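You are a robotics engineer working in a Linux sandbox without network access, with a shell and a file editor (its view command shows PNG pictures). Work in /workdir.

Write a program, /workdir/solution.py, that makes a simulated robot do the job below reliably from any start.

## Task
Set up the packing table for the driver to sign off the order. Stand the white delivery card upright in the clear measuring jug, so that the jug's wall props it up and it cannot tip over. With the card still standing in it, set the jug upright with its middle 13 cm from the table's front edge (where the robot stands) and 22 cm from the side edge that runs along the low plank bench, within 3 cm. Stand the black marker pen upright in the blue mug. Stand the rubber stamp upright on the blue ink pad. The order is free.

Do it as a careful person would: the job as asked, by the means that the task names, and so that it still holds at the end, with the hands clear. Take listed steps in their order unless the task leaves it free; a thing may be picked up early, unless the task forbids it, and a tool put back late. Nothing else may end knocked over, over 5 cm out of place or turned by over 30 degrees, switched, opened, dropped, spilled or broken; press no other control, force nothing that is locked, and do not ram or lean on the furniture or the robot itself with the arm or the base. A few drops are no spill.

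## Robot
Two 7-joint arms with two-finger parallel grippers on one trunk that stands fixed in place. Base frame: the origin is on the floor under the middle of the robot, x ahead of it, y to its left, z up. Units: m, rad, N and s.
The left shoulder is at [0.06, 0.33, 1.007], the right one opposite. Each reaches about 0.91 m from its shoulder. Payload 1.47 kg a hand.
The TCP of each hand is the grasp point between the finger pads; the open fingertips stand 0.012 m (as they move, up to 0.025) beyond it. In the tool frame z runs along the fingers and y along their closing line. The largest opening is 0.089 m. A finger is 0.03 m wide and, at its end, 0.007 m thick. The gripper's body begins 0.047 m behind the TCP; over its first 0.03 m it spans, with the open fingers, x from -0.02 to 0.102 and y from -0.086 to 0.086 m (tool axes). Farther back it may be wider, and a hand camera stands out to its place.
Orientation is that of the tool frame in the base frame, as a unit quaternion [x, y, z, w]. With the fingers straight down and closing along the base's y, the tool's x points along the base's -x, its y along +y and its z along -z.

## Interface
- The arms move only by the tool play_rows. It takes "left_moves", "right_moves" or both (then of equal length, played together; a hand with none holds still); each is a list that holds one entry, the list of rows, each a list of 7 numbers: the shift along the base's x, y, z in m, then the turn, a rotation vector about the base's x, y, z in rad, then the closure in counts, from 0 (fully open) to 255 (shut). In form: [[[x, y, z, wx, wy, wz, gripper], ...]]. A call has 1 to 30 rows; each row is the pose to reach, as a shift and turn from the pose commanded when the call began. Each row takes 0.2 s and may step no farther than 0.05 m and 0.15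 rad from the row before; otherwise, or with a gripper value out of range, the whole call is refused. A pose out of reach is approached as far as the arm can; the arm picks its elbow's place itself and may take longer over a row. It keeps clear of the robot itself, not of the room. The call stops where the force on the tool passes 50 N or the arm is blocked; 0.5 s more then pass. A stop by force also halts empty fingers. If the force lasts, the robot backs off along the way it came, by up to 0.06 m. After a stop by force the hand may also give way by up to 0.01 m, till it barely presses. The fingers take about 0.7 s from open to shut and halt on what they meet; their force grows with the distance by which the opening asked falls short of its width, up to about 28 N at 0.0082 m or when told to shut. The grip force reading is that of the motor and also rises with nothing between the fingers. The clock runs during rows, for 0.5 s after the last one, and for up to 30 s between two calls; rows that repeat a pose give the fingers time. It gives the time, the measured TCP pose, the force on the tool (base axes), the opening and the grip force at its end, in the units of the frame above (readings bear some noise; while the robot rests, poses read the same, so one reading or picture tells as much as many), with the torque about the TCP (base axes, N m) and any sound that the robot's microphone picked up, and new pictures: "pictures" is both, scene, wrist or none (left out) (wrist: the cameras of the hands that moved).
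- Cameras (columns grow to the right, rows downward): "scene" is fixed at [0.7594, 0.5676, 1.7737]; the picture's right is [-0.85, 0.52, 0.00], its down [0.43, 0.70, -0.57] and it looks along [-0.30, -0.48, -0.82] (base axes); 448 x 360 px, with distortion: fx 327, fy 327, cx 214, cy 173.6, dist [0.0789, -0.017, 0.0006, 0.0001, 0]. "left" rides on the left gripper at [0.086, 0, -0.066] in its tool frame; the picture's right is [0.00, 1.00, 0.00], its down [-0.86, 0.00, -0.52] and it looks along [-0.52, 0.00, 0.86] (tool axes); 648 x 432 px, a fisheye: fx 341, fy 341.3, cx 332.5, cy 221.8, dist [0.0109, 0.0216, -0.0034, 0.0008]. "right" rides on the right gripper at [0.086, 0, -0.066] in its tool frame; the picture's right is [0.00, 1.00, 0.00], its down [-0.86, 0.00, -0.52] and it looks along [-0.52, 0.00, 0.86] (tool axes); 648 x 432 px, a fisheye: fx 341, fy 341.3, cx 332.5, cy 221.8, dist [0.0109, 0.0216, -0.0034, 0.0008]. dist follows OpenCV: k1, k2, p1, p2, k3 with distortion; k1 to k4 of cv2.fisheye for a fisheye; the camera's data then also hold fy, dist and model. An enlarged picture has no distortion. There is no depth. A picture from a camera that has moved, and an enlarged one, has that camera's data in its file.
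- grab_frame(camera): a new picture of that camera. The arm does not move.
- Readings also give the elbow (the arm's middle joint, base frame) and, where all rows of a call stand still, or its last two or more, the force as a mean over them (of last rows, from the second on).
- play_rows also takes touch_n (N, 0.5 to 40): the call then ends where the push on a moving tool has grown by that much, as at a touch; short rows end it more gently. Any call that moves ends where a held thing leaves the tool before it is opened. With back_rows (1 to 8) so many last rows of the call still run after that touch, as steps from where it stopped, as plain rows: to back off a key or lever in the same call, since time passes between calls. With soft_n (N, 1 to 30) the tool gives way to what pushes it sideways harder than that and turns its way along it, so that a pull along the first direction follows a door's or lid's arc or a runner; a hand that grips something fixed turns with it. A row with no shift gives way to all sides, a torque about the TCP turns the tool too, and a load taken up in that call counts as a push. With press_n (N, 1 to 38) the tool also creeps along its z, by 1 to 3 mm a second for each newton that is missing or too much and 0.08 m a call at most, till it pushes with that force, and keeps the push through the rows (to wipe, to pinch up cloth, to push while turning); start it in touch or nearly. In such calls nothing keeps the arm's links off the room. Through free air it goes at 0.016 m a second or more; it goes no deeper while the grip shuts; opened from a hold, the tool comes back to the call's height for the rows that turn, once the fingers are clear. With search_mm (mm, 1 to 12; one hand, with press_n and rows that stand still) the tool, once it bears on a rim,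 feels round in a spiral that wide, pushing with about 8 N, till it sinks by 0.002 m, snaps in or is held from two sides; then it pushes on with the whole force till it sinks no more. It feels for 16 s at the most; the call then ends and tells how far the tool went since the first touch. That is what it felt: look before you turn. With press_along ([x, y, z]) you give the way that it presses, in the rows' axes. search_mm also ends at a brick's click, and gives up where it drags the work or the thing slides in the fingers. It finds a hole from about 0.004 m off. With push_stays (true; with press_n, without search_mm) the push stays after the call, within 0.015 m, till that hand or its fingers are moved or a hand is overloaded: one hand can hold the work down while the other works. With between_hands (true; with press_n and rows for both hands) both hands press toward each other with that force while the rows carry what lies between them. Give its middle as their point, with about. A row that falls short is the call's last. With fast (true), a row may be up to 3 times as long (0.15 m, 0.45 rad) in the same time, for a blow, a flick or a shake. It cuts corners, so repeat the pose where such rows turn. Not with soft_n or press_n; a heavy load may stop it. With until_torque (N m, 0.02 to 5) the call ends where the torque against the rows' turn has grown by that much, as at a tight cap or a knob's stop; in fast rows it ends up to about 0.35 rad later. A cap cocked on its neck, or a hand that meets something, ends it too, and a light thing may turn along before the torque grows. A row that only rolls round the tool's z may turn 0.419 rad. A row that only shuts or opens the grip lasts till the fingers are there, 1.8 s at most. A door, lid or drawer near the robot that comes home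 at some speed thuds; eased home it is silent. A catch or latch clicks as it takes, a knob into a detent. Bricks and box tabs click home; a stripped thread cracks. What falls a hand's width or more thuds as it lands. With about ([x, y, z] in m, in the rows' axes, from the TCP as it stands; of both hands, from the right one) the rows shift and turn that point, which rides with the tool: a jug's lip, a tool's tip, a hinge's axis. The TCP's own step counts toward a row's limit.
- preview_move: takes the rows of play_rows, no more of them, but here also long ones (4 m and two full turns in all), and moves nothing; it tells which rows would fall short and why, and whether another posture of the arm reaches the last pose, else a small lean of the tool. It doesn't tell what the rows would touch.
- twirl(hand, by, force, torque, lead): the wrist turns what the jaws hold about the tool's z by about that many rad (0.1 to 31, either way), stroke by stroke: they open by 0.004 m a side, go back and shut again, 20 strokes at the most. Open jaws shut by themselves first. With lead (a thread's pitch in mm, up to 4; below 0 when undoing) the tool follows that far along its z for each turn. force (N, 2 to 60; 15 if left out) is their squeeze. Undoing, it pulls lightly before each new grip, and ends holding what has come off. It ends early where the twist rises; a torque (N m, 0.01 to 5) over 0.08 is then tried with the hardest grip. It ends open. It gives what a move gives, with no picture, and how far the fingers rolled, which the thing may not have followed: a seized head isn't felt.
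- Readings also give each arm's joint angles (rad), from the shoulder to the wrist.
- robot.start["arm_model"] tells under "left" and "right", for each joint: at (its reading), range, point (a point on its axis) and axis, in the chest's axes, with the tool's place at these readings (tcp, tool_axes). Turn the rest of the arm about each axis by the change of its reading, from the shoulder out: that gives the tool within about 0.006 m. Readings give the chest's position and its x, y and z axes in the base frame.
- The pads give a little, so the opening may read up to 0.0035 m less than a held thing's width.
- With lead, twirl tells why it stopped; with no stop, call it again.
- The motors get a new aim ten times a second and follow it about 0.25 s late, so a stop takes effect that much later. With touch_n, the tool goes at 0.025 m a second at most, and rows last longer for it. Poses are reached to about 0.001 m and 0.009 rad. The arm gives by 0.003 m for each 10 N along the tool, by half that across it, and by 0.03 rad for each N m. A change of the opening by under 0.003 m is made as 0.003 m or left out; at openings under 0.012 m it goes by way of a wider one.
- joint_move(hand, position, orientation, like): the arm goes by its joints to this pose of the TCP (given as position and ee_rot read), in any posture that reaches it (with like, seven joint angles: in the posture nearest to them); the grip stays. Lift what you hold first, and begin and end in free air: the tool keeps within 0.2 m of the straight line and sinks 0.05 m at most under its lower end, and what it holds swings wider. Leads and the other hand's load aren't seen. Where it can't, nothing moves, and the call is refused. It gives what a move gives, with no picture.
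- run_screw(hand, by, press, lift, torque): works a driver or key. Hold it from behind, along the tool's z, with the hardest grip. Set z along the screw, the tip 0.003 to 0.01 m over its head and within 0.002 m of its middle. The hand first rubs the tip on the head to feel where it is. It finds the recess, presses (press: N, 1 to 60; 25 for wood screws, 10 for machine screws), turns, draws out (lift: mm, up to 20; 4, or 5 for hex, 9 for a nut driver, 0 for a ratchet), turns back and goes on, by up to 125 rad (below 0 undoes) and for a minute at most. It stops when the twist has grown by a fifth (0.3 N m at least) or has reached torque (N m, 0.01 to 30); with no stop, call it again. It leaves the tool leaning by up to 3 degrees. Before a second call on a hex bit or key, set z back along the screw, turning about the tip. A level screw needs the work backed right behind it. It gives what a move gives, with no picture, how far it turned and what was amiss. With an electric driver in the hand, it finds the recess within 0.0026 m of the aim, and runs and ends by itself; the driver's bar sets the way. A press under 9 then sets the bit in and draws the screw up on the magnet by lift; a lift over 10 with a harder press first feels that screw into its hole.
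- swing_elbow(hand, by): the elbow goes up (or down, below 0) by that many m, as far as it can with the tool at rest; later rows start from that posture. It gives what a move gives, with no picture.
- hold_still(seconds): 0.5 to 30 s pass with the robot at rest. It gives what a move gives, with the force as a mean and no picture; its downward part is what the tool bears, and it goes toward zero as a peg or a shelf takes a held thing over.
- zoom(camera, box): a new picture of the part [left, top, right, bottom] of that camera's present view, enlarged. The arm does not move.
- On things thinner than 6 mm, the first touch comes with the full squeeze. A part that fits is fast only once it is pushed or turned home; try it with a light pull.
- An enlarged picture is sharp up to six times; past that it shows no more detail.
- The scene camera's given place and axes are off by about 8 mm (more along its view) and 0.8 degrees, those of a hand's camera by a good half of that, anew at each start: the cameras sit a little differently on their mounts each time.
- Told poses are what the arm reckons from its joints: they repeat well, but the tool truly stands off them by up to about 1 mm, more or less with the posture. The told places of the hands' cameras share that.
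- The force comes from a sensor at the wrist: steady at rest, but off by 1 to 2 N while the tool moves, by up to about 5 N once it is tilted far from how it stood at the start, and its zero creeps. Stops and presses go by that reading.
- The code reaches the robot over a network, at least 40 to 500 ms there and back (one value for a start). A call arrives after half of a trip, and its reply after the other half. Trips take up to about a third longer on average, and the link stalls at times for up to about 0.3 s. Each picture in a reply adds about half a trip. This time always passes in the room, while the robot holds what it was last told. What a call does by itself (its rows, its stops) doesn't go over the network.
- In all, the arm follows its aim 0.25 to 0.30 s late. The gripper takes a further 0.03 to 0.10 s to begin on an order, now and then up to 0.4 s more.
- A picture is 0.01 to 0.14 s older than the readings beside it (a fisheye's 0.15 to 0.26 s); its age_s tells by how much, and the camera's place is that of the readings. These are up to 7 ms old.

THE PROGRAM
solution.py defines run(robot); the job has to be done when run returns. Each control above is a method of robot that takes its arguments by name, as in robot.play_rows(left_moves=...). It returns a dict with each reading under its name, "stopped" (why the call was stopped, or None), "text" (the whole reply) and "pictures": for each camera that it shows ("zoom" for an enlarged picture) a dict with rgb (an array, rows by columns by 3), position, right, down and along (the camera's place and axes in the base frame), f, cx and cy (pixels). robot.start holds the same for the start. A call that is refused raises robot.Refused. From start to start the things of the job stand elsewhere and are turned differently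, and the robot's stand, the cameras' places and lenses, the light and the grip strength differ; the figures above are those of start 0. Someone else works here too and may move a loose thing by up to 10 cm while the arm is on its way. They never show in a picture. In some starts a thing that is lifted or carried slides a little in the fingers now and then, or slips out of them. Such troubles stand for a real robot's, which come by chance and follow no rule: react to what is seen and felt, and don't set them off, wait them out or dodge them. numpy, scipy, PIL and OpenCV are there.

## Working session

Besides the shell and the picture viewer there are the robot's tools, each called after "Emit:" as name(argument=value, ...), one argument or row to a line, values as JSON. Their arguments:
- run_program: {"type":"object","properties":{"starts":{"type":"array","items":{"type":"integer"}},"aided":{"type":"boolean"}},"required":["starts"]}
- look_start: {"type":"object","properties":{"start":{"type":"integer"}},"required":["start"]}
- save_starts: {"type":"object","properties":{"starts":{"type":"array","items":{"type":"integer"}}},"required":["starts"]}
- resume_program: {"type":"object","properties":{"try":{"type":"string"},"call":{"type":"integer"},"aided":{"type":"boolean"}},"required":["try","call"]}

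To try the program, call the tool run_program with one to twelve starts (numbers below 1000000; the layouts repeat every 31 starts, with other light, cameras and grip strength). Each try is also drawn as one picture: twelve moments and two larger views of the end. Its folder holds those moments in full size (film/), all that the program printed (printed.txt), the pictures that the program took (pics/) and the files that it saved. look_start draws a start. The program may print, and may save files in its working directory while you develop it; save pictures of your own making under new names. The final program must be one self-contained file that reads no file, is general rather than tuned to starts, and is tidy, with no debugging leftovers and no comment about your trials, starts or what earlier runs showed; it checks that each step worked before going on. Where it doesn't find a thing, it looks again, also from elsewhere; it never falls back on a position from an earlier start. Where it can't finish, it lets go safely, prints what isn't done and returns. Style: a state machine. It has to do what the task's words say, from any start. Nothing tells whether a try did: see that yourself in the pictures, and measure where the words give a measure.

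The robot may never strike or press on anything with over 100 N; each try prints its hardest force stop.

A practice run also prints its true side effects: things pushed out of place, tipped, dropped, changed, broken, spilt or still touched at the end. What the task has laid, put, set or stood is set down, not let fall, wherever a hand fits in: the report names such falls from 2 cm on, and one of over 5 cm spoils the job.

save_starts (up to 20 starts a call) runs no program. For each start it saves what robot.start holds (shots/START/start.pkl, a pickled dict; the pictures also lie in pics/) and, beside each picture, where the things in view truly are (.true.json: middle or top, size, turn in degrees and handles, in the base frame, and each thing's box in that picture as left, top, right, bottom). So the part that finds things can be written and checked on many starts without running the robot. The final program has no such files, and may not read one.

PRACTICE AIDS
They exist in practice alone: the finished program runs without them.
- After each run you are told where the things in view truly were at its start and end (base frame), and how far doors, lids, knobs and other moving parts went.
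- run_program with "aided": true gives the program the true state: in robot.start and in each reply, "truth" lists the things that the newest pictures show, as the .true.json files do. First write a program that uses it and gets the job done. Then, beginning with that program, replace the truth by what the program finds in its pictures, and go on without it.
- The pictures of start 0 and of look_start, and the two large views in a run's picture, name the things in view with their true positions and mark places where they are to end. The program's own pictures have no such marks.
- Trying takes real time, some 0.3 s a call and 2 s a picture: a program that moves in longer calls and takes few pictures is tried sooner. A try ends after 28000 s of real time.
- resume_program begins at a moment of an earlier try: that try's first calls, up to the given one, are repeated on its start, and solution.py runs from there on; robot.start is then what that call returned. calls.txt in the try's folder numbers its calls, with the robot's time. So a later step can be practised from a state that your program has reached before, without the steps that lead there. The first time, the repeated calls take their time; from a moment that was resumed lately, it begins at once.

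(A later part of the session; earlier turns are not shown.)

```bash
cd /workdir && cat src/z_debug.py; echo; cat runs/021_start28/log.txt | cut -c1-220 | head -120
```

```text
# ======== DEBUG (dev only)
import json as _json, sys as _sys, time as _time, builtins as _b
np.set_printoptions(precision=3, suppress=True, linewidth=200)
NEGATIVES, TIP = False, 0
_f = open('log.txt', 'w'); _vf = open('views.jsonl', 'w')
def log(*a):
    _f.write(' '.join(map(str, a)) + '\n'); _f.flush()
def print(*a):
    _b.print(*a); log('PRINT', *a)
_N = {'delivery card': 'card', 'measuring jug': 'jug', 'marker pen': 'pen', 'mug': 'mug', 'rubber stamp': 'stamp', 'ink pad': 'pad', 'packing table front': 'table'}
class _Log:
    def __init__(s, robot):
        s.r = robot; s.start = robot.start; s.Refused = robot.Refused; s.T = {}; s.n = 0; s.job = None; s.note(robot.start)
    def note(s, r):
        for t in r.get('truth', []):
            n = _N.get(t['name'])
            if not n or (n == 'pad' and 'centre' in t): continue
            o = s.T.get(n); s.T[n] = t; k = 'centre' if 'centre' in t else 'top'
            if o and (np.abs(np.subtract(o[k], t[k])).max() > .0015 or abs(o.get('yaw', 0) - t.get('yaw', 0)) > 1 or o.get('tilt') != t.get('tilt')):
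                log('      *', n, t[k], t.get('yaw'), t.get('tilt'), t.get('foot_top_z'))
    def __getattr__(s, name):
        def f(**k):
            r = getattr(s.r, name)(**k); s.n += 1
            fr, st = _sys._getframe(1), []
            while fr: st.append(fr.f_code.co_name); fr = fr.f_back
            st = '/'.join(x for x in st[::-1] if x not in ('run', '<module>', '_run_code', '_run_module_as_main', 'run_path', '_run_module_code', 'play', 'glide', 'view', 'f', 'g', 'glimpses'))
            if name in ('play_rows', 'joint_move'):
                h = k.get('hand') or ('left' if 'left_moves' in k else 'right')
                extra = [x[:150] for x in r['text'].split('\n') if not x.startswith(('left', 'right', 'chest', 'clock', 'stopped'))]
                log(s.n, r['clock'], h[0], r[h + '_position'], 'w', r[h + '_gripper_width'], 'F', r[h + '_ft_force'], st,
                    (r['stopped'] or '').replace('the force on the tool changed by as much as was asked; the commanded pose now lies where the tool stands', 'TOUCH')[:150], extra or '')
            s.note(r)
            if name in ('zoom', 'grab_frame'):
                j = s.job; arm = getattr(j, k['camera'])
                d = dict(call=s.n, ctx=st, side=k['camera'], truth=s.T, table=None if j.room.table is None else j.room.table.tolist(), things={a: b.tolist() for a, b in j.room.things.items()},
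                         arms={a.side: dict(pose=a.pose.tolist(), width=a.width, load=a.load, hold=None if a.hold is None else a.hold.tolist(), mount=a.mount.tolist()) for a in (j.left, j.right)})
                _vf.write(_json.dumps(d) + '\n'); _vf.flush()
                log(s.n, 'PIC', st)
            return r
        return f
def truth_pose(T, n):
    t = T[n]; c = np.array(t.get('centre', t.get('top'))); y = radians(t['yaw'])
    if n == 'table': return pose(c - [.135, .75, 0])
    c = c - dict(jug=.015, mug=.019).get(n, 0) * heading(y)
    if n in ('jug', 'mug', 'stamp'): c[2] = t['foot_top_z'][0]
    return pose(c, turn(UP * y))
_bp = best_plan
def best_plan(slack, gap, cost, *a, **k):
    i = _bp(slack, gap, cost, *a, **k); c = _sys._getframe(1).f_code.co_name
    if i is None: log('   plan', c, 'NONE; max slack %.2f, best gap with slack %.3f' % (slack.max(), np.where(slack > .1, gap, -1).max()))
    elif c not in ('travel', 'face') or gap[i] < .012: log('   plan', c, i, 'of', len(gap), 'slack %.2f gap %.3f cost %.2f' % (slack[i], gap[i], cost[i]))
    return i
_fit, _last, _RB = fit, [None, 0], []
def fit(*a, **k):
    _last[:] = r = _fit(*a, **k); return r
def _spy(cls, meth):
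    orig = getattr(cls, meth)
    def g(self, *a, **k):
        t0 = _time.process_time(); r = orig(self, *a, **k); P, s = _last
        n = 'table' if meth == 'find_table' else self.load if meth == 'find_load' else a[0]
        t = _RB[0].T.get(n); e = ''
        if t:
            c = placed(P, dict(stamp=[0, 0, .039], jug=[.015, 0, .0725], mug=[.019, 0, .0475], table=[.135, .75, 0]).get(n, [0, 0, 0]))
            e = 'err %s yaw %.0f' % ((1e3 * (c - t.get('centre', t.get('top')))).round().astype(int), np.degrees(wrap(bearing(P[:3, 0]) - radians(t['yaw'] + 90 * (n == 'table')), pi if n in ('card', 'stamp') else 2 * pi)))
        log('   see', meth, n, r, 's %.2f' % s, e, 'up %.2f' % P[2, 2], '%.0fs' % (_time.process_time() - t0))
        return r
    setattr(cls, meth, g)
for _m in ('find_table', 'find', 'find_near', 'find_inside'): _spy(Room, _m)
_spy(Arm, 'find_load')
def run(robot):
    rb = _Log(robot); _RB.append(rb); job = rb.job = Job(rb)
    if NEGATIVES:
        sv = job.survey
        def survey():
            st = sv()
            for t in ('card', 'pen'): log('NEG', t, job.holds(t))
            for t in ('card', 'pen'): job.room.things.pop(t, 0) if job.room.things.get(t, np.eye(4))[2, 3] > .86 else 0
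            if TIP:
                S = job.locate('stamp'); a = job.arm; a.opening = 0.0; ways = []; cost = []
                for s in (pi / 2, -pi / 2):
                    for r in (0, pi):
                        P = [S @ planar(0, 0, s) @ pose([x, 0, z], aim(pi / 2 + r)) for x, z in ((-.042, .12), (-.042, .078), (.012, .078), (.012, .12))]
                        ways.append(P); cost.append(-(P[2] - P[1])[0, 3] * 10)
                i = best_plan(a.slack(ways), job.room.hand_gap(ways, 0.0, ['stamp']), cost)
                if i is not None: job.travel(a, ways[i][0]); a.glide(*ways[i][1:], speed=.4)
                log('TIPPED', rb.T['stamp'])
                for t in ('card', 'jug', 'pen'): job.attempts[t] = 99
            return st
        job.survey = survey
    job.run()
    log('END', {n: (t.get('centre', t.get('top')), t.get('yaw'), t.get('tilt')) for n, t in rb.T.items()}, 'cpu %.0f' % _time.process_time())

   see find_table table True s 0.72 err [ 0 -6  0] yaw 0 up 1.00 0s
   see find_table table True s 0.72 err [ 0 -6  0] yaw 0 up 1.00 0s
   see find_table table True s 0.72 err [ 0 -6  0] yaw 0 up 1.00 0s
1 6.0 l [0.3604, 0.3732, 1.1637] w 0.0888 F [-0.3, -0.2, -0.4] survey/sweep/work_with/park/travel/move  
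2 8.6 l [0.3307, 0.4301, 1.1478] w 0.0888 F [-0.3, -0.3, -0.2] survey/sweep/work_with/park/travel/move  
3 14.0 r [0.523, -0.3637, 1.1407] w 0.0888 F [-0.1, 0.0, -0.1] survey/sweep/look_down/face/travel/move  
4 17.4 r [0.5488, -0.4962, 1.1047] w 0.0888 F [0.1, 0.2, 0.1] survey/sweep/look_down/face/travel/move  
5 PIC survey/sweep
6 21.4 r [0.5285, -0.2906, 1.1061] w 0.0888 F [-0.2, 0.0, 0.3] survey/sweep/look_down/face/travel/move  
7 PIC survey/sweep
8 25.4 r [0.5521, -0.0807, 1.105] w 0.0888 F [-0.2, 0.1, -0.1] survey/sweep/look_down/face/travel/move  
9 PIC survey/sweep
10 29.9 r [0.3306, -0.4298, 1.1477] w 0.0888 F [0.0, 0.1, -0.2] survey/sweep/work_with/park/travel/move  
11 34.1 l [0.553, 0.0692, 1.1048] w 0.0888 F [0.2, 0.0, 0.0] survey/sweep/look_down/face/travel/move  
12 PIC survey/sweep
13 37.9 l [0.5265, 0.2529, 1.1061] w 0.0888 F [-0.3, -0.4, -0.2] survey/sweep/look_down/face/travel/move  
14 PIC survey/sweep
15 41.6 l [0.5387, 0.4088, 1.105] w 0.0888 F [-0.4, -0.2, -0.2] survey/sweep/look_down/face/travel/move  
16 PIC survey/sweep
   see find_table table True s 0.86 err [-1 -2  0] yaw 0 up 1.00 0s
   see find pad True s 0.88 err [2 0 0] yaw -0 up 1.00 1s
   see find stamp True s 0.78 err [-2 -3  0] yaw 1 up 1.00 7s
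   see find mug True s 0.72 err [-2 -2  0] yaw -0 up 1.00 0s
   see find pen True s 0.78 err [ 2 -1  0] yaw -0 up 1.00 2s
   see find jug True s 0.81 err [-1 -1  0] yaw -0 up 1.00 1s
   see find card True s 1.00 err [-1 -1  0] yaw 0 up 1.00 1s
17 59.2 l [0.3303, 0.43, 1.1472] w 0.0888 F [-0.4, -0.1, -0.3] slide_card/seek/<genexpr>/work_with/park/travel/move  
18 62.4 r [0.4798, -0.2772, 1.0063] w 0.0888 F [0.0, 0.2, -0.1] slide_card/seek/<genexpr>/look_down/face/travel/move  
19 PIC slide_card/seek/<genexpr>
   see find card True s 1.00 err [-1 -2  0] yaw 1 up 1.00 0s
   plan card_stroke 10 of 24 slack 0.74 gap 0.044 cost 0.29
20 67.0 r [0.532, -0.2705, 0.8835] w 0.0888 F [0.2, -0.1, 0.1] slide_card/travel/move  
      * card [0.587, -0.301, 0.821] 24.0 0 [0.82, 0.822]
21 70.1 r [0.5324, -0.2708, 0.8421] w 0.0888 F [0.1, -0.1, 0.3] slide_card/move  
      * card [0.607, -0.313, 0.821] 24.0 0 [0.82, 0.822]
22 72.2 r [0.5323, -0.2705, 0.8325] w 0.0888 F [0.1, 0.0, 0.6] slide_card/lower stopped in row 6 (right hand): the force on the tool changed by as much as was asked; the commanded pose now lies on the row's line, as far 
23 PIC slide_card
   see find_near card False s 0.18 err [-73  39   0] yaw -3 up 1.00 0s
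PRINT SLIDE_CARD: the card is no longer where it was
24 74.1 r [0.5324, -0.2705, 0.8326] w 0.0888 F [-0.1, -0.2, 0.5] release/grip  
25 76.5 r [0.5323, -0.2712, 0.9024] w 0.0888 F [0.0, 0.0, -0.2] release/withdraw  
26 80.6 r [0.4801, -0.2773, 1.0069] w 0.0888 F [0.0, 0.2, -0.2] slide_card/seek/<genexpr>/look_down/face/travel/move  
27 PIC slide_card/seek/<genexpr>
   see find card True s 1.00 err [ 0 -2  0] yaw -0 up 1.00 0s
   plan card_stroke 0 of 24 slack 0.74 gap 0.017 cost 0.20
28 86.0 r [0.6067, -0.3136, 0.8839] w 0.0888 F [0.1, 0.0, 0.2] slide_card/travel/move  
29 89.1 r [0.6072, -0.3154, 0.8418] w 0.0888 F [0.1, 0.0, 0.0] slide_card/move  
30 91.0 r [0.6077, -0.3151, 0.835] w 0.0888 F [-0.1, 0.1, 0.7] slide_card/lower stopped in row 5 (right hand): the force on the tool changed by as much as was asked; the commanded pose now lies on the row's line, as far 
31 PIC slide_card
   see find_near card True s 0.98 err [ 1 -2  0] yaw -0 up 1.00 0s
32 93.4 r [0.6082, -0.315, 0.8347] w 0.0891 F [-2.0, 0.7, 9.5] slide_card  
33 100.3 r [0.5327, -0.2515, 0.8337] w 0.0901 F [2.7, -1.8, 8.9] slide_card  
      * card [0.542, -0.252, 0.821] -9.0 0 [0.82, 0.822]
34 102.7 r [0.5282, -0.251, 0.8774] w 0.0888 F [0.3, 0.0, -0.2] slide_card  
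      * card [0.538, -0.252, 0.821] -9.0 0 [0.82, 0.822]
35 107.0 r [0.4769, -0.2582, 1.0061] w 0.0888 F [-0.1, 0.2, 0.2] slide_card/seek/<genexpr>/look_down/face/travel/move  
36 PIC slide_card/seek/<genexpr>
   see find card True s 1.00 err [ 0 -1  0] yaw 0 up 1.00 0s
   plan card_stroke 0 of 48 slack 0.74 gap 0.044 cost 0.07
37 110.3 r [0.5605, -0.2568, 0.8966] w 0.0 F [0.0, 0.0, 0.3] slide_card/travel/move  
38 113.4 r [0.5598, -0.2564, 0.8547] w 0.0 F [0.0, 0.1, 0.1] slide_card/move  
39 115.4 r [0.5603, -0.2561, 0.8469] w 0.0 F [0.2, 0.2, 0.7] slide_card/lower stopped in row 6 (right hand): the force on the tool changed by as much as was asked; the commanded pose now lies on the row's line, as far al
40 PIC slide_card
   see find_near card True s 0.93 err [0 0 0] yaw 0 up 1.00 0s
41 117.8 r [0.5608, -0.2561, 0.8466] w 0.0 F [-1.2, -0.1, 8.3] slide_card  
42 121.9 r [0.4951, -0.2536, 0.8468] w 0.0 F [2.0, -1.0, 9.3] slide_card  
      * card [0.478, -0.249, 0.821] -9.0 0 [0.82, 0.822]
43 124.2 r [0.4911, -0.2535, 0.8907] w 0.0 F [0.1, 0.0, 0.0] slide_card  
      * card [0.476, -0.249, 0.821] -9.0 0 [0.82, 0.822]
44 127.1 r [0.4191, -0.2602, 1.0064] w 0.0888 F [-0.1, 0.3, 0.0] slide_card/seek/<genexpr>/look_down/face/travel/move  
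45 PIC slide_card/seek/<genexpr>
   see find card True s 1.00 err [-1 -1  0] yaw 1 up 1.00 0s
   plan card_grasp 33 of 132 slack 0.41 gap 0.010 cost 0.03
   plan card_grasp 33 of 132 slack 0.41 gap 0.010 cost 0.03
46 133.2 r [0.3173, -0.2985, 0.8544] w 0.0347 F [0.2, 0.3, 0.1] pick_card/take/travel/move  
47 137.1 r [0.3548, -0.2363, 0.8221] w 0.0347 F [-0.1, 0.5, 0.1] pick_card/take/travel/move  
48 140.8 r [0.4107, -0.2444, 0.8221] w 0.0347 F [0.0, 0.6, -0.1] pick_card/take/move  
49 142.9 r [0.4107, -0.2444, 0.8221] w 0.0023 F [0.0, 0.6, -0.3] pick_card/take/grip  
50 145.6 r [0.4404, -0.2446, 0.8918] w 0.0023 F [-0.1, 0.6, -0.2] pick_card/move  
      * card [0.505, -0.249, 0.892] -9.0 0 [0.89, 0.893]
   plan bring_in 3 of 6 slack 0.39 gap 0.030 cost -0.31
51 147.7 r [0.4792, -0.2442, 0.8915] w 0.0023 F [-0.2, 0.7, -0.1] pick_card/bring_in/move  
      * card [0.544, -0.249, 0.892] -9.0 0 [0.89, 0.893]
   plan plan 11 of 22 slack 0.67 gap 0.010 cost 0.00
52 154.7 r [0.5283, -0.2318, 1.0756] w 0.0023 F [0.1, 0.3, -0.1] stand_card/insert/travel/move  
      * card [0.569, -0.282, 1.063] -52.0 84 [1.01, 1.117]
53 161.5 r [0.6069, -0.0478, 1.1454] w 0.0023 F [-0.2, 0.3, 0.7] stand_card/insert/travel/move  
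      * card [0.599, -0.046, 1.08] 119.0 85 [1.017, 1.143]
54 163.2 r [0.6074, -0.0492, 1.1169] w 0.0023 F [0.2, 0.3, 0.1] stand_card/insert/travel/move  
      * card [0.6, -0.048, 1.051] 122.0 86 [0.988, 1.115]
55 167.8 l [0.5069, 0.1268, 1.0575] w 0.0888 F [0.1, -1.4, -0.3] stand_card/insert/watch/face/travel/move  
56 PIC stand_card/insert/watch
   see find_load card True s 0.71 err [ 0 -1  1] yaw 4 up 0.07 0s
   see find jug True s 0.66 err [0 0 1] yaw -0 up 1.00 0s
   plan plan 11 of 22 slack 0.67 gap 0.010 cost 0.00
57 171.0 r [0.6091, -0.0475, 1.1186] w 0.0023 F [-0.1, 0.1, 0.0] stand_card/insert/travel/move  
      * card [0.602, -0.046, 1.053] 116.0 86 [0.989, 1.117]
58 174.3 r [0.6091, -0.0469, 1.0688] w 0.0023 F [0.0, 0.3, 0.2] stand_card/insert  
      * card [0.601, -0.045, 1.003] 116.0 86 [0.94, 1.067]
59 PIC stand_card/insert/watch
   see find_load card True s 0.60 err [ 0 -1 -1] yaw 18 up 0.07 0s
   see find jug True s 0.66 err [-1  0  1] yaw -1 up 1.00 0s
60 180.7 r [0.6086, -0.0474, 0.9656] w 0.0023 F [0.0, 0.3, -0.2] stand_card/insert/set_down  
      * card [0.603, -0.044, 0.892] 78.0 85 [0.826, 0.958]
61 182.4 r [0.6088, -0.0474, 0.9636] w 0.0023 F [0.3, 0.3, 0.5] stand_card/insert/set_down/lower stopped in row 4 (right hand): the force on the tool changed by as much as was asked; the commanded pose now lies on the ro
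      * card [0.603, -0.044, 0.89] 80.0 85 [0.824, 0.955]
62 183.8 r [0.6088, -0.0475, 0.9636] w 0.0119 F [0.1, 0.3, 0.1] stand_card/insert/let_go/grip  
      * card [0.608, -0.044, 0.887] 118.0 83 [0.824, 0.95]
63 187.1 r [0.5965, -0.0578, 1.0552] w 0.0119 F [0.0, 0.2, -0.1] stand_card/insert  
      * card [0.609, -0.05, 0.885] 122.0 75 [0.824, 0.947]
64 191.7 l [0.3301, 0.43, 1.1475] w 0.0888 F [-0.3, -0.5, -0.4] check/holds/locate/seek/<genexpr>/work_with/park/travel/move  
65 193.9 r [0.549, -0.0601, 1.0663] w 0.0888 F [0.0, 0.3, 0.3] check/holds/locate/seek/<genexpr>/look_down/face/travel/move  
66 PIC check/holds/locate/seek/<genexpr>
   see find jug True s 0.84 err [ 0 -1  1] yaw 0 up 1.00 0s
67 197.9 r [0.4603, -0.044, 1.0163] w 0.0888 F [0.1, 0.7, 0.2] check/holds/look_down/face/travel/move  
68 PIC check/holds
69 204.4 r [0.5438, -0.2275, 1.0349] w 0.0888 F [0.0, 0.9, -0.2] check/holds/look_down/face/travel/move  
70 PIC check/holds
71 211.9 r [0.4071, 0.0173, 1.03] w 0.0888 F [0.2, 0.6, 0.2] check/holds/look_down/face/travel/move  
72 213.4 r [0.4064, 0.0221, 1.0331] w 0.0888 F [-0.1, 0.4, -0.1] check/holds/look_down/face/travel/move  
```

```bash
cd /workdir && for s in 21 22 23 24 25 26 27 28; do echo == $s; grep -E '^END|\*' runs/021_start$s/log.txt | cut -c1-260; done; ls runs/021_start28 runs/021_start28/film
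```

```text
== 21
      * card [0.529, -0.25, 0.821] 160.0 0 [0.82, 0.822]
      * card [0.526, -0.25, 0.821] 160.0 0 [0.82, 0.822]
      * card [0.555, -0.25, 0.892] 160.0 0 [0.89, 0.893]
      * card [0.62, -0.25, 0.892] 160.0 0 [0.89, 0.893]
      * card [0.627, -0.224, 0.995] 116.0 90 [0.933, 1.056]
      * card [0.638, 0.035, 1.054] -97.0 86 [0.988, 1.119]
      * card [0.636, 0.033, 1.053] -51.0 86 [0.989, 1.117]
      * card [0.635, 0.032, 1.004] -52.0 86 [0.94, 1.068]
      * card [0.636, 0.033, 0.9] -57.0 86 [0.837, 0.964]
      * card [0.636, 0.033, 0.887] -57.0 86 [0.824, 0.951]
      * card [0.638, 0.031, 0.887] -56.0 83 [0.824, 0.95]
      * card [0.643, 0.024, 0.886] -57.0 76 [0.824, 0.948]
      * card [0.643, 0.024, 0.897] -57.0 76 [0.835, 0.959]
      * jug [0.629, 0.031, 0.904] -90.0 0 [0.832, 0.977]
      * card [0.643, -0.371, 0.885] -51.0 74 [0.824, 0.946]
      * jug [0.629, -0.369, 0.893] -89.0 0 [0.82, 0.965]
      * card [0.642, -0.386, 0.885] -49.0 74 [0.824, 0.946]
      * jug [0.629, -0.384, 0.892] -88.0 0 [0.82, 0.965]
      * card [0.643, -0.386, 0.885] -49.0 73 [0.824, 0.946]
      * card [0.642, -0.386, 0.897] -48.0 73 [0.835, 0.958]
      * jug [0.628, -0.384, 0.904] -88.0 0 [0.832, 0.977]
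      * card [0.645, -0.392, 0.898] -49.0 73 [0.837, 0.959]
      * jug [0.631, -0.39, 0.906] -88.0 0 [0.833, 0.979]
      * card [0.645, -0.392, 0.899] -48.0 74 [0.838, 0.961]
      * jug [0.631, -0.389, 0.907] -88.0 1 [0.833, 0.98]
      * card [0.645, -0.392, 0.886] -48.0 74 [0.824, 0.947]
      * jug [0.631, -0.389, 0.893] -88.0 1 [0.82, 0.967]
      * card [0.645, -0.392, 0.885] -49.0 73 [0.824, 0.946]
      * jug [0.631, -0.39, 0.892] -88.0 0 [0.82, 0.965]
      * stamp [0.626, 0.447, 0.871] -70.0 0 [0.832, 0.91]
      * stamp [0.632, 0.331, 0.887] -90.0 0 [0.848, 0.926]
      * stamp [0.636, 0.331, 0.881] -91.0 4 [0.84, 0.923]
      * stamp [0.636, 0.331, 0.875] -91.0 4 [0.834, 0.916]
      * stamp [0.634, 0.33, 0.873] -91.0 0 [0.834, 0.912]
      * pen [0.521, 0.071, 0.829] 89.0 0 [0.82, 0.838]
      * pen [0.521, 0.071, 0.854] 89.0 0 [0.845, 0.864]
      * pen [0.561, 0.071, 0.855] 89.0 0 [0.845, 0.864]
      * pen [0.629, 0.132, 0.999] 20.0 71 [0.938, 1.06]
      * pen [0.676, 0.17, 1.01] -51.0 84 [0.942, 1.078]
      * pen [0.674, 0.17, 1.01] -52.0 83 [0.942, 1.078]
      * pen [0.673, 0.171, 0.961] -53.0 83 [0.893, 1.029]
      * pen [0.674, 0.171, 0.907] -52.0 83 [0.839, 0.975]
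      * pen [0.674, 0.171, 0.895] -52.0 83 [0.827, 0.963]
      * pen [0.682, 0.164, 0.894] -47.0 74 [0.826, 0.962]
END {'card': ([0.645, -0.392, 0.885], -49.0, 73), 'jug': ([0.631, -0.39, 0.892], -88.0, 0), 'table': ([0.635, 0.15, 0.82], -90.0, None), 'pen': ([0.682, 0.164, 0.894], -47.0, 74), 'mug': ([0.688, 0.18, 0.867], 0.0, 0), 'stamp': ([0.634, 0.33, 0.873], -91.0, 0)
== 22
      * card [0.648, -0.291, 0.821] 25.0 0 [0.82, 0.822]
      * card [0.633, -0.312, 0.821] -4.0 0 [0.82, 0.822]
      * card [0.579, -0.255, 0.821] -4.0 0 [0.82, 0.822]
      * card [0.608, -0.254, 0.892] -4.0 0 [0.89, 0.893]
      * card [0.658, -0.254, 0.892] -4.0 0 [0.89, 0.893]
      * card [0.697, -0.335, 1.103] -51.0 88 [1.063, 1.143]
      * card [0.697, -0.13, 1.062] -86.0 96 [0.998, 1.126]
      * card [0.698, -0.089, 1.051] 97.0 86 [0.988, 1.115]
      * card [0.699, -0.087, 1.056] 96.0 86 [0.992, 1.119]
      * card [0.699, -0.087, 1.005] 103.0 86 [0.941, 1.068]
      * card [0.701, -0.086, 0.896] 73.0 85 [0.831, 0.961]
      * card [0.7, -0.086, 0.888] 75.0 85 [0.824, 0.953]
      * card [0.703, -0.088, 0.887] 97.0 83 [0.824, 0.95]
      * card [0.701, -0.097, 0.884] 98.0 73 [0.823, 0.945]
      * card [0.7, -0.097, 0.896] 98.0 73 [0.835, 0.957]
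      * jug [0.697, -0.091, 0.904] -91.0 0 [0.832, 0.977]
      * card [0.68, -0.444, 0.899] 81.0 72 [0.838, 0.96]
      * jug [0.679, -0.438, 0.907] -106.0 0 [0.834, 0.98]
      * card [0.679, -0.443, 0.896] 82.0 73 [0.835, 0.957]
      * jug [0.678, -0.437, 0.905] -105.0 0 [0.832, 0.977]
      * card [0.68, -0.443, 0.884] 82.0 72 [0.824, 0.945]
      * jug [0.678, -0.437, 0.893] -105.0 0 [0.82, 0.965]
      * stamp [0.586, 0.139, 0.871] -118.0 0 [0.832, 0.91]
      * stamp [0.596, 0.378, 0.886] -119.0 0 [0.847, 0.925]
      * stamp [0.593, 0.379, 0.886] -119.0 2 [0.846, 0.926]
      * stamp [0.593, 0.379, 0.874] -119.0 2 [0.834, 0.914]
      * stamp [0.592, 0.38, 0.873] -119.0 0 [0.834, 0.912]
      * pen [0.574, -0.058, 0.854] -88.0 0 [0.845, 0.863]
      * pen [0.593, -0.058, 0.854] -88.0 0 [0.845, 0.863]
      * pen [0.643, 0.042, 1.004] -157.0 69 [0.946, 1.061]
      * pen [0.697, 0.106, 1.013] 118.0 86 [0.945, 1.081]
      * pen [0.694, 0.108, 1.01] 117.0 84 [0.942, 1.078]
      * pen [0.694, 0.108, 0.96] 121.0 83 [0.892, 1.028]
      * pen [0.694, 0.108, 0.906] 121.0 83 [0.838, 0.974]
      * pen [0.694, 0.108, 0.895] 121.0 83 [0.827, 0.963]
      * pen [0.7, 0.101, 0.894] 126.0 75 [0.826, 0.962]
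END {'card': ([0.68, -0.443, 0.884], 82.0, 72), 'jug': ([0.679, -0.437, 0.892], -105.0, 0), 'table': ([0.685, 0.1, 0.82], -90.0, None), 'pen': ([0.7, 0.101, 0.894], 126.0, 75), 'mug': ([0.706, 0.116, 0.867], -6.0, 0), 'stamp': ([0.592, 0.38, 0.873], -119.0, 0)
== 23
      * card [0.587, -0.252, 0.821] -4.0 0 [0.82, 0.822]
      * card [0.585, -0.253, 0.821] -5.0 0 [0.82, 0.822]
      * card [0.582, -0.254, 0.821] -5.0 0 [0.82, 0.822]
      * card [0.526, -0.252, 0.821] -4.0 0 [0.82, 0.822]
      * card [0.524, -0.252, 0.821] -4.0 0 [0.82, 0.822]
      * card [0.553, -0.251, 0.892] -4.0 0 [0.89, 0.893]
      * card [0.621, -0.251, 0.892] -4.0 0 [0.89, 0.893]
      * card [0.611, -0.319, 1.032] -63.0 86 [0.981, 1.083]
      * card [0.638, -0.102, 1.053] 76.0 85 [0.986, 1.12]
      * card [0.639, -0.102, 1.045] 77.0 85 [0.978, 1.112]
      * card [0.635, -0.105, 1.055] 118.0 85 [0.991, 1.119]
      * card [0.635, -0.105, 1.004] 120.0 86 [0.94, 1.068]
      * card [0.636, -0.105, 0.902] 120.0 86 [0.838, 0.966]
      * card [0.636, -0.105, 0.888] 122.0 85 [0.824, 0.951]
      * card [0.638, -0.107, 0.887] 127.0 83 [0.824, 0.95]
      * card [0.643, -0.114, 0.885] 128.0 75 [0.824, 0.947]
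      * card [0.642, -0.114, 0.898] 128.0 75 [0.836, 0.96]
      * jug [0.628, -0.11, 0.905] -91.0 0 [0.832, 0.978]
      * card [0.641, -0.445, 0.899] 112.0 75 [0.838, 0.961]
      * jug [0.629, -0.437, 0.907] -106.0 0 [0.834, 0.979]
      * card [0.641, -0.445, 0.901] 112.0 75 [0.839, 0.963]
      * card [0.642, -0.444, 0.885] 112.0 75 [0.824, 0.947]
      * jug [0.629, -0.436, 0.893] -106.0 0 [0.82, 0.965]
      * stamp [0.691, 0.231, 0.871] 58.0 0 [0.832, 0.911]
      * stamp [0.588, 0.447, 0.886] 32.0 1 [0.847, 0.926]
      * stamp [0.588, 0.448, 0.884] 31.0 4 [0.844, 0.924]
      * stamp [0.587, 0.447, 0.874] 31.0 4 [0.834, 0.914]
      * stamp [0.586, 0.449, 0.873] 31.0 0 [0.834, 0.912]
      * pen [0.575, 0.103, 0.854] -109.0 0 [0.845, 0.863]
      * pen [0.61, 0.103, 0.854] -109.0 0 [0.845, 0.863]
      * pen [0.693, 0.097, 1.031] -70.0 82 [0.963, 1.099]
      * pen [0.7, 0.111, 1.01] -55.0 84 [0.942, 1.078]
      * pen [0.7, 0.112, 1.01] -58.0 84 [0.942, 1.078]
      * pen [0.7, 0.112, 0.96] -59.0 84 [0.892, 1.029]
      * pen [0.7, 0.111, 0.907] -58.0 84 [0.839, 0.975]
      * pen [0.701, 0.111, 0.895] -59.0 84 [0.827, 0.963]
      * pen [0.692, 0.136, 0.894] 103.0 106 [0.826, 0.962]
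      * pen [0.69, 0.138, 0.893] 111.0 108 [0.826, 0.961]
END {'card': ([0.642, -0.444, 0.885], 112.0, 75), 'jug': ([0.629, -0.436, 0.892], -106.0, 0), 'table': ([0.635, 0.1, 0.82], -90.0, None), 'pen': ([0.69, 0.138, 0.893], 111.0, 108), 'mug': ([0.699, 0.103, 0.867], -81.0, 0), 'stamp': ([0.586, 0.449, 0.873], 31.0
== 24
      * card [0.635, -0.249, 0.821] -56.0 0 [0.82, 0.822]
      * card [0.631, -0.301, 0.821] -14.0 0 [0.82, 0.822]
      * card [0.629, -0.309, 0.821] -11.0 0 [0.82, 0.822]
      * card [0.578, -0.253, 0.821] -11.0 0 [0.82, 0.822]
      * card [0.607, -0.253, 0.892] -11.0 0 [0.89, 0.893]
      * card [0.671, -0.253, 0.891] -11.0 0 [0.89, 0.893]
      * card [0.686, -0.242, 1.045] -55.0 88 [0.999, 1.092]
      * card [0.688, 0.022, 1.06] 121.0 86 [0.996, 1.123]
      * card [0.69, 0.023, 1.053] 121.0 86 [0.989, 1.116]
      * card [0.69, 0.025, 1.054] 116.0 86 [0.991, 1.118]
      * card [0.69, 0.024, 1.005] 120.0 86 [0.941, 1.068]
      * card [0.691, 0.024, 0.902] 116.0 86 [0.838, 0.965]
      * card [0.691, 0.024, 0.888] 116.0 86 [0.824, 0.951]
      * card [0.693, 0.022, 0.887] 121.0 83 [0.824, 0.95]
      * card [0.697, 0.014, 0.886] 120.0 76 [0.824, 0.948]
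      * card [0.696, 0.014, 0.898] 119.0 76 [0.836, 0.96]
      * jug [0.684, 0.021, 0.905] -90.0 0 [0.832, 0.978]
      * card [0.687, -0.401, 0.894] 118.0 80 [0.829, 0.958]
      * jug [0.678, -0.391, 0.9] -106.0 5 [0.82, 0.98]
      * card [0.688, -0.4, 0.901] 107.0 77 [0.838, 0.963]
      * jug [0.678, -0.39, 0.908] -105.0 1 [0.833, 0.982]
      * card [0.688, -0.399, 0.887] 106.0 77 [0.824, 0.949]
      * jug [0.678, -0.39, 0.894] -105.0 1 [0.82, 0.968]
      * card [0.688, -0.401, 0.886] 104.0 76 [0.824, 0.947]
      * jug [0.678, -0.391, 0.892] -105.0 0 [0.82, 0.965]
      * stamp [0.745, 0.275, 0.859] -75.0 0 [0.82, 0.898]
      * stamp [0.745, 0.275, 0.871] -75.0 0 [0.832, 0.91]
      * stamp [0.643, 0.549, 0.887] -10.0 3 [0.847, 0.928]
      * stamp [0.644, 0.553, 0.886] -10.0 0 [0.847, 0.925]
      * stamp [0.644, 0.553, 0.873] -10.0 0 [0.834, 0.912]
      * pen [0.601, 0.1, 0.855] -89.0 0 [0.845, 0.864]
      * pen [0.629, 0.1, 0.854] -90.0 0 [0.845, 0.863]
      * pen [0.648, 0.282, 1.011] -44.0 84 [0.943, 1.079]
      * pen [0.648, 0.282, 1.011] -39.0 84 [0.943, 1.079]
      * pen [0.647, 0.281, 1.011] -41.0 83 [0.943, 1.079]
      * pen [0.646, 0.282, 0.96] -43.0 84 [0.892, 1.028]
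      * pen [0.646, 0.281, 0.907] -42.0 84 [0.839, 0.975]
      * pen [0.647, 0.282, 0.895] -43.0 84 [0.827, 0.963]
      * pen [0.658, 0.282, 0.894] -16.0 77 [0.826, 0.963]
END {'card': ([0.688, -0.401, 0.886], 104.0, 76), 'jug': ([0.678, -0.391, 0.892], -105.0, 0), 'table': ([0.685, 0.15, 0.82], -90.0, None), 'pen': ([0.658, 0.282, 0.894], -16.0, 77), 'mug': ([0.63, 0.276, 0.867], -125.0, 0), 'stamp': ([0.644, 0.554, 0.873], -10
== 25
      * card [0.637, -0.235, 0.821] -18.0 0 [0.82, 0.822]
      * card [0.632, -0.247, 0.821] -12.0 0 [0.82, 0.822]
      * card [0.63, -0.249, 0.821] -12.0 0 [0.82, 0.822]
      * card [0.581, -0.249, 0.821] -12.0 0 [0.82, 0.822]
      * card [0.578, -0.249, 0.821] -12.0 0 [0.82, 0.822]
      * card [0.608, -0.249, 0.891] -12.0 0 [0.889, 0.893]
      * card [0.672, -0.249, 0.891] -12.0 0 [0.89, 0.893]
      * card [0.685, -0.238, 1.042] -56.0 88 [0.996, 1.089]
      * card [0.691, 0.023, 1.06] 118.0 85 [0.996, 1.123]
      * card [0.69, 0.024, 1.052] 120.0 86 [0.989, 1.115]
      * card [0.693, 0.024, 1.054] 114.0 86 [0.99, 1.118]
      * card [0.693, 0.025, 0.997] 95.0 85 [0.933, 1.062]
      * card [0.692, 0.026, 0.894] 99.0 85 [0.83, 0.959]
      * card [0.692, 0.026, 0.888] 100.0 85 [0.824, 0.953]
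      * card [0.695, 0.025, 0.887] 120.0 83 [0.824, 0.95]
      * card [0.698, 0.017, 0.885] 121.0 74 [0.824, 0.946]
      * card [0.697, 0.015, 0.894] 124.0 76 [0.832, 0.957]
      * jug [0.685, 0.02, 0.902] -91.0 2 [0.826, 0.977]
      * card [0.688, -0.396, 0.895] 113.0 77 [0.831, 0.958]
      * jug [0.678, -0.388, 0.902] -105.0 4 [0.824, 0.98]
      * card [0.687, -0.395, 0.896] 107.0 75 [0.834, 0.958]
      * jug [0.677, -0.388, 0.904] -106.0 1 [0.83, 0.978]
      * card [0.687, -0.395, 0.886] 107.0 75 [0.824, 0.948]
      * jug [0.678, -0.388, 0.894] -106.0 1 [0.819, 0.968]
      * card [0.687, -0.396, 0.885] 105.0 74 [0.824, 0.946]
      * jug [0.677, -0.388, 0.892] -106.0 0 [0.82, 0.965]
      * stamp [0.599, 0.434, 0.871] -115.0 0 [0.832, 0.91]
      * stamp [0.582, 0.3, 0.887] -76.0 0 [0.847, 0.926]
      * stamp [0.586, 0.3, 0.882] -76.0 5 [0.841, 0.923]
      * stamp [0.585, 0.3, 0.875] -76.0 5 [0.834, 0.916]
      * stamp [0.583, 0.299, 0.873] -76.0 0 [0.834, 0.912]
      * pen [0.574, -0.007, 0.829] 85.0 1 [0.82, 0.838]
      * pen [0.574, -0.008, 0.854] 85.0 1 [0.845, 0.863]
      * pen [0.612, -0.008, 0.854] 85.0 1 [0.845, 0.863]
      * pen [0.681, 0.105, 1.009] 22.0 72 [0.949, 1.07]
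      * pen [0.725, 0.169, 1.012] -48.0 85 [0.944, 1.08]
      * pen [0.723, 0.17, 1.013] -54.0 84 [0.945, 1.081]
      * pen [0.724, 0.17, 0.964] -48.0 84 [0.896, 1.032]
      * pen [0.724, 0.169, 0.911] -54.0 84 [0.843, 0.979]
      * pen [0.724, 0.17, 0.895] -55.0 84 [0.827, 0.963]
      * pen [0.724, 0.159, 0.894] -78.0 77 [0.826, 0.963]
END {'card': ([0.687, -0.396, 0.885], 105.0, 74), 'jug': ([0.677, -0.388, 0.892], -106.0, 0), 'table': ([0.685, 0.15, 0.82], -90.0, None), 'pen': ([0.724, 0.159, 0.894], -78.0, 77), 'mug': ([0.738, 0.18, 0.867], 0.0, 0), 'stamp': ([0.583, 0.299, 0.873], -76.0,
== 26
      * card [0.589, -0.254, 0.821] 172.0 0 [0.82, 0.822]
      * card [0.585, -0.253, 0.821] 172.0 0 [0.82, 0.822]
      * card [0.569, -0.301, 0.821] 172.0 0 [0.82, 0.822]
      * card [0.565, -0.313, 0.821] 167.0 0 [0.82, 0.822]
      * card [0.527, -0.254, 0.821] 166.0 0 [0.82, 0.822]
      * card [0.525, -0.253, 0.821] 166.0 0 [0.82, 0.822]
      * card [0.555, -0.254, 0.892] 166.0 0 [0.89, 0.893]
      * card [0.621, -0.253, 0.892] 166.0 0 [0.89, 0.893]
      * card [0.65, -0.288, 1.045] 115.0 91 [0.992, 1.098]
      * card [0.665, -0.042, 1.054] -61.0 86 [0.99, 1.117]
      * card [0.666, -0.042, 1.054] -63.0 85 [0.99, 1.117]
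      * card [0.667, -0.042, 1.053] -70.0 86 [0.989, 1.117]
      * card [0.666, -0.041, 1.004] -64.0 86 [0.941, 1.068]
      * card [0.666, -0.042, 0.9] -65.0 85 [0.836, 0.963]
      * card [0.666, -0.042, 0.887] -64.0 85 [0.824, 0.951]
      * card [0.668, -0.044, 0.887] -63.0 83 [0.824, 0.95]
      * card [0.672, -0.052, 0.885] -65.0 75 [0.824, 0.947]
      * card [0.672, -0.051, 0.896] -65.0 76 [0.834, 0.958]
      * jug [0.661, -0.044, 0.903] -90.0 0 [0.831, 0.976]
      * card [0.64, -0.396, 0.899] -64.0 75 [0.837, 0.961]
      * jug [0.629, -0.389, 0.906] -90.0 0 [0.834, 0.979]
      * card [0.641, -0.395, 0.896] -65.0 74 [0.834, 0.957]
      * jug [0.63, -0.387, 0.903] -90.0 1 [0.829, 0.978]
      * card [0.64, -0.395, 0.886] -65.0 74 [0.824, 0.947]
      * jug [0.63, -0.387, 0.893] -90.0 1 [0.819, 0.968]
      * card [0.64, -0.393, 0.885] -65.0 76 [0.824, 0.947]
      * jug [0.629, -0.386, 0.892] -90.0 0 [0.82, 0.965]
      * stamp [0.525, 0.224, 0.859] 179.0 1 [0.82, 0.898]
      * stamp [0.524, 0.223, 0.871] 179.0 1 [0.832, 0.91]
      * stamp [0.693, 0.486, 0.887] 106.0 1 [0.848, 0.926]
      * stamp [0.693, 0.489, 0.889] 106.0 3 [0.848, 0.93]
      * stamp [0.694, 0.489, 0.875] 106.0 3 [0.834, 0.915]
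      * stamp [0.694, 0.49, 0.873] 106.0 0 [0.834, 0.912]
      * pen [0.562, 0.058, 0.854] -96.0 0 [0.845, 0.863]
      * pen [0.584, 0.058, 0.854] -96.0 0 [0.845, 0.863]
      * pen [0.652, 0.154, 1.009] -49.0 84 [0.941, 1.077]
      * pen [0.652, 0.153, 1.012] -53.0 82 [0.944, 1.08]
      * pen [0.651, 0.153, 0.962] -52.0 82 [0.894, 1.031]
      * pen [0.652, 0.153, 0.909] -53.0 82 [0.84, 0.977]
      * pen [0.652, 0.153, 0.895] -53.0 82 [0.827, 0.963]
      * pen [0.657, 0.146, 0.894] -55.0 75 [0.827, 0.962]
END {'card': ([0.64, -0.393, 0.885], -65.0, 76), 'jug': ([0.629, -0.386, 0.892], -90.0, 0), 'table': ([0.635, 0.15, 0.82], -90.0, None), 'pen': ([0.657, 0.146, 0.894], -55.0, 75), 'mug': ([0.662, 0.174, 0.867], 33.0, 0), 'stamp': ([0.694, 0.49, 0.873], 106.0, 
== 27
      * card [0.634, -0.274, 0.821] 175.0 0 [0.82, 0.822]
      * card [0.632, -0.278, 0.821] 174.0 0 [0.82, 0.822]
      * card [0.629, -0.28, 0.821] 174.0 0 [0.82, 0.822]
      * card [0.579, -0.255, 0.821] 174.0 0 [0.82, 0.822]
      * card [0.577, -0.254, 0.821] 174.0 0 [0.82, 0.822]
      * card [0.607, -0.254, 0.892] 174.0 0 [0.89, 0.893]
      * card [0.671, -0.254, 0.892] 174.0 0 [0.89, 0.894]
      * card [0.691, -0.24, 1.039] 130.0 88 [0.995, 1.083]
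      * card [0.688, 0.05, 1.06] -48.0 85 [0.996, 1.124]
      * card [0.689, 0.05, 1.051] -54.0 86 [0.988, 1.115]
      * card [0.691, 0.052, 1.055] -60.0 86 [0.992, 1.119]
      * card [0.691, 0.052, 1.005] -54.0 86 [0.941, 1.068]
      * card [0.692, 0.052, 0.902] -59.0 86 [0.838, 0.965]
      * card [0.692, 0.052, 0.887] -58.0 86 [0.824, 0.951]
      * card [0.694, 0.049, 0.887] -58.0 84 [0.824, 0.95]
      * card [0.698, 0.042, 0.886] -58.0 77 [0.824, 0.948]
      * card [0.697, 0.041, 0.897] -58.0 77 [0.835, 0.959]
      * jug [0.684, 0.049, 0.904] -91.0 0 [0.831, 0.977]
      * card [0.687, -0.348, 0.9] -74.0 77 [0.838, 0.962]
      * jug [0.676, -0.338, 0.906] -105.0 0 [0.834, 0.979]
      * card [0.688, -0.35, 0.902] -73.0 78 [0.84, 0.965]
      * jug [0.677, -0.339, 0.909] -106.0 1 [0.834, 0.983]
      * card [0.688, -0.349, 0.887] -73.0 78 [0.825, 0.95]
      * jug [0.678, -0.339, 0.894] -106.0 1 [0.819, 0.968]
      * card [0.689, -0.351, 0.886] -75.0 77 [0.824, 0.948]
      * jug [0.678, -0.34, 0.892] -106.0 0 [0.82, 0.965]
      * stamp [0.685, 0.328, 0.859] -169.0 0 [0.82, 0.898]
      * stamp [0.685, 0.328, 0.871] -169.0 0 [0.832, 0.91]
      * stamp [0.637, 0.491, 0.887] -138.0 0 [0.847, 0.926]
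      * stamp [0.634, 0.495, 0.888] -138.0 4 [0.848, 0.928]
      * stamp [0.635, 0.496, 0.874] -138.0 4 [0.834, 0.914]
      * stamp [0.637, 0.494, 0.873] -138.0 0 [0.834, 0.912]
      * pen [0.563, 0.06, 0.829] 96.0 1 [0.82, 0.838]
      * pen [0.562, 0.06, 0.854] 96.0 1 [0.845, 0.863]
      * pen [0.627, 0.06, 0.854] 96.0 1 [0.845, 0.863]
      * pen [0.664, 0.151, 1.006] 26.0 69 [0.948, 1.065]
      * pen [0.705, 0.211, 1.01] -50.0 84 [0.942, 1.079]
      * pen [0.704, 0.212, 1.013] -49.0 83 [0.945, 1.081]
      * pen [0.704, 0.212, 0.962] -48.0 83 [0.894, 1.031]
      * pen [0.704, 0.212, 0.91] -48.0 83 [0.842, 0.978]
      * pen [0.704, 0.212, 0.895] -49.0 83 [0.827, 0.963]
      * pen [0.71, 0.203, 0.894] -53.0 74 [0.826, 0.962]
END {'card': ([0.689, -0.351, 0.886], -75.0, 77), 'jug': ([0.678, -0.34, 0.892], -106.0, 0), 'table': ([0.685, 0.2, 0.82], -90.0, None), 'pen': ([0.71, 0.203, 0.894], -53.0, 74), 'mug': ([0.718, 0.218, 0.867], -9.0, 0), 'stamp': ([0.637, 0.494, 0.873], -138.0,
== 28
      * card [0.587, -0.301, 0.821] 24.0 0 [0.82, 0.822]
      * card [0.607, -0.313, 0.821] 24.0 0 [0.82, 0.822]
      * card [0.542, -0.252, 0.821] -9.0 0 [0.82, 0.822]
      * card [0.538, -0.252, 0.821] -9.0 0 [0.82, 0.822]
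      * card [0.478, -0.249, 0.821] -9.0 0 [0.82, 0.822]
      * card [0.476, -0.249, 0.821] -9.0 0 [0.82, 0.822]
      * card [0.505, -0.249, 0.892] -9.0 0 [0.89, 0.893]
      * card [0.544, -0.249, 0.892] -9.0 0 [0.89, 0.893]
      * card [0.569, -0.282, 1.063] -52.0 84 [1.01, 1.117]
      * card [0.599, -0.046, 1.08] 119.0 85 [1.017, 1.143]
      * card [0.6, -0.048, 1.051] 122.0 86 [0.988, 1.115]
      * card [0.602, -0.046, 1.053] 116.0 86 [0.989, 1.117]
      * card [0.601, -0.045, 1.003] 116.0 86 [0.94, 1.067]
      * card [0.603, -0.044, 0.892] 78.0 85 [0.826, 0.958]
      * card [0.603, -0.044, 0.89] 80.0 85 [0.824, 0.955]
      * card [0.608, -0.044, 0.887] 118.0 83 [0.824, 0.95]
      * card [0.609, -0.05, 0.885] 122.0 75 [0.824, 0.947]
      * card [0.609, -0.05, 0.898] 123.0 74 [0.836, 0.959]
      * jug [0.596, -0.049, 0.905] -90.0 0 [0.832, 0.978]
      * card [0.585, -0.432, 0.887] 142.0 62 [0.828, 0.945]
      * jug [0.58, -0.442, 0.902] -90.0 4 [0.824, 0.98]
      * card [0.585, -0.43, 0.889] 138.0 60 [0.833, 0.945]
      * jug [0.58, -0.44, 0.904] -90.0 1 [0.83, 0.978]
      * card [0.585, -0.43, 0.879] 139.0 60 [0.824, 0.935]
      * jug [0.58, -0.441, 0.894] -90.0 1 [0.82, 0.967]
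      * card [0.586, -0.431, 0.878] 138.0 59 [0.823, 0.933]
      * jug [0.581, -0.441, 0.892] -90.0 0 [0.82, 0.965]
      * stamp [0.478, 0.237, 0.871] 128.0 0 [0.832, 0.91]
      * stamp [0.612, 0.321, 0.886] 122.0 0 [0.847, 0.925]
      * stamp [0.613, 0.327, 0.884] 122.0 13 [0.839, 0.93]
      * stamp [0.613, 0.327, 0.879] 122.0 12 [0.833, 0.924]
      * stamp [0.614, 0.327, 0.873] 121.0 0 [0.834, 0.912]
      * pen [0.481, 0.08, 0.851] -119.0 4 [0.838, 0.864]
      * pen [0.516, 0.08, 0.85] -119.0 4 [0.837, 0.863]
      * pen [0.639, 0.088, 1.025] -76.0 82 [0.957, 1.094]
      * pen [0.66, 0.118, 1.009] -52.0 87 [0.941, 1.077]
      * pen [0.658, 0.12, 1.012] -58.0 84 [0.944, 1.08]
      * pen [0.658, 0.12, 0.962] -58.0 84 [0.894, 1.031]
      * pen [0.658, 0.12, 0.909] -58.0 84 [0.841, 0.977]
      * pen [0.658, 0.12, 0.895] -58.0 84 [0.827, 0.963]
      * pen [0.662, 0.111, 0.894] -63.0 75 [0.826, 0.962]
END {'card': ([0.586, -0.431, 0.878], 138.0, 59), 'jug': ([0.581, -0.441, 0.892], -90.0, 0), 'table': ([0.585, 0.1, 0.82], -90.0, None), 'pen': ([0.662, 0.111, 0.894], -63.0, 75), 'mug': ([0.636, 0.128, 0.867], -173.0, 0), 'stamp': ([0.614, 0.327, 0.873], 121.
runs/021_start28:
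calls.txt
film
film.png
log.txt
pics
printed.txt
solution.py
views.jsonl

runs/021_start28/film:
00_0s.png
01_21s.png
02_67s.png
03_86s.png
04_113s.png
05_141s.png
06_184s.png
07_218s.png
08_276s.png
09_327s.png
10_417s.png
11_483s.png
```

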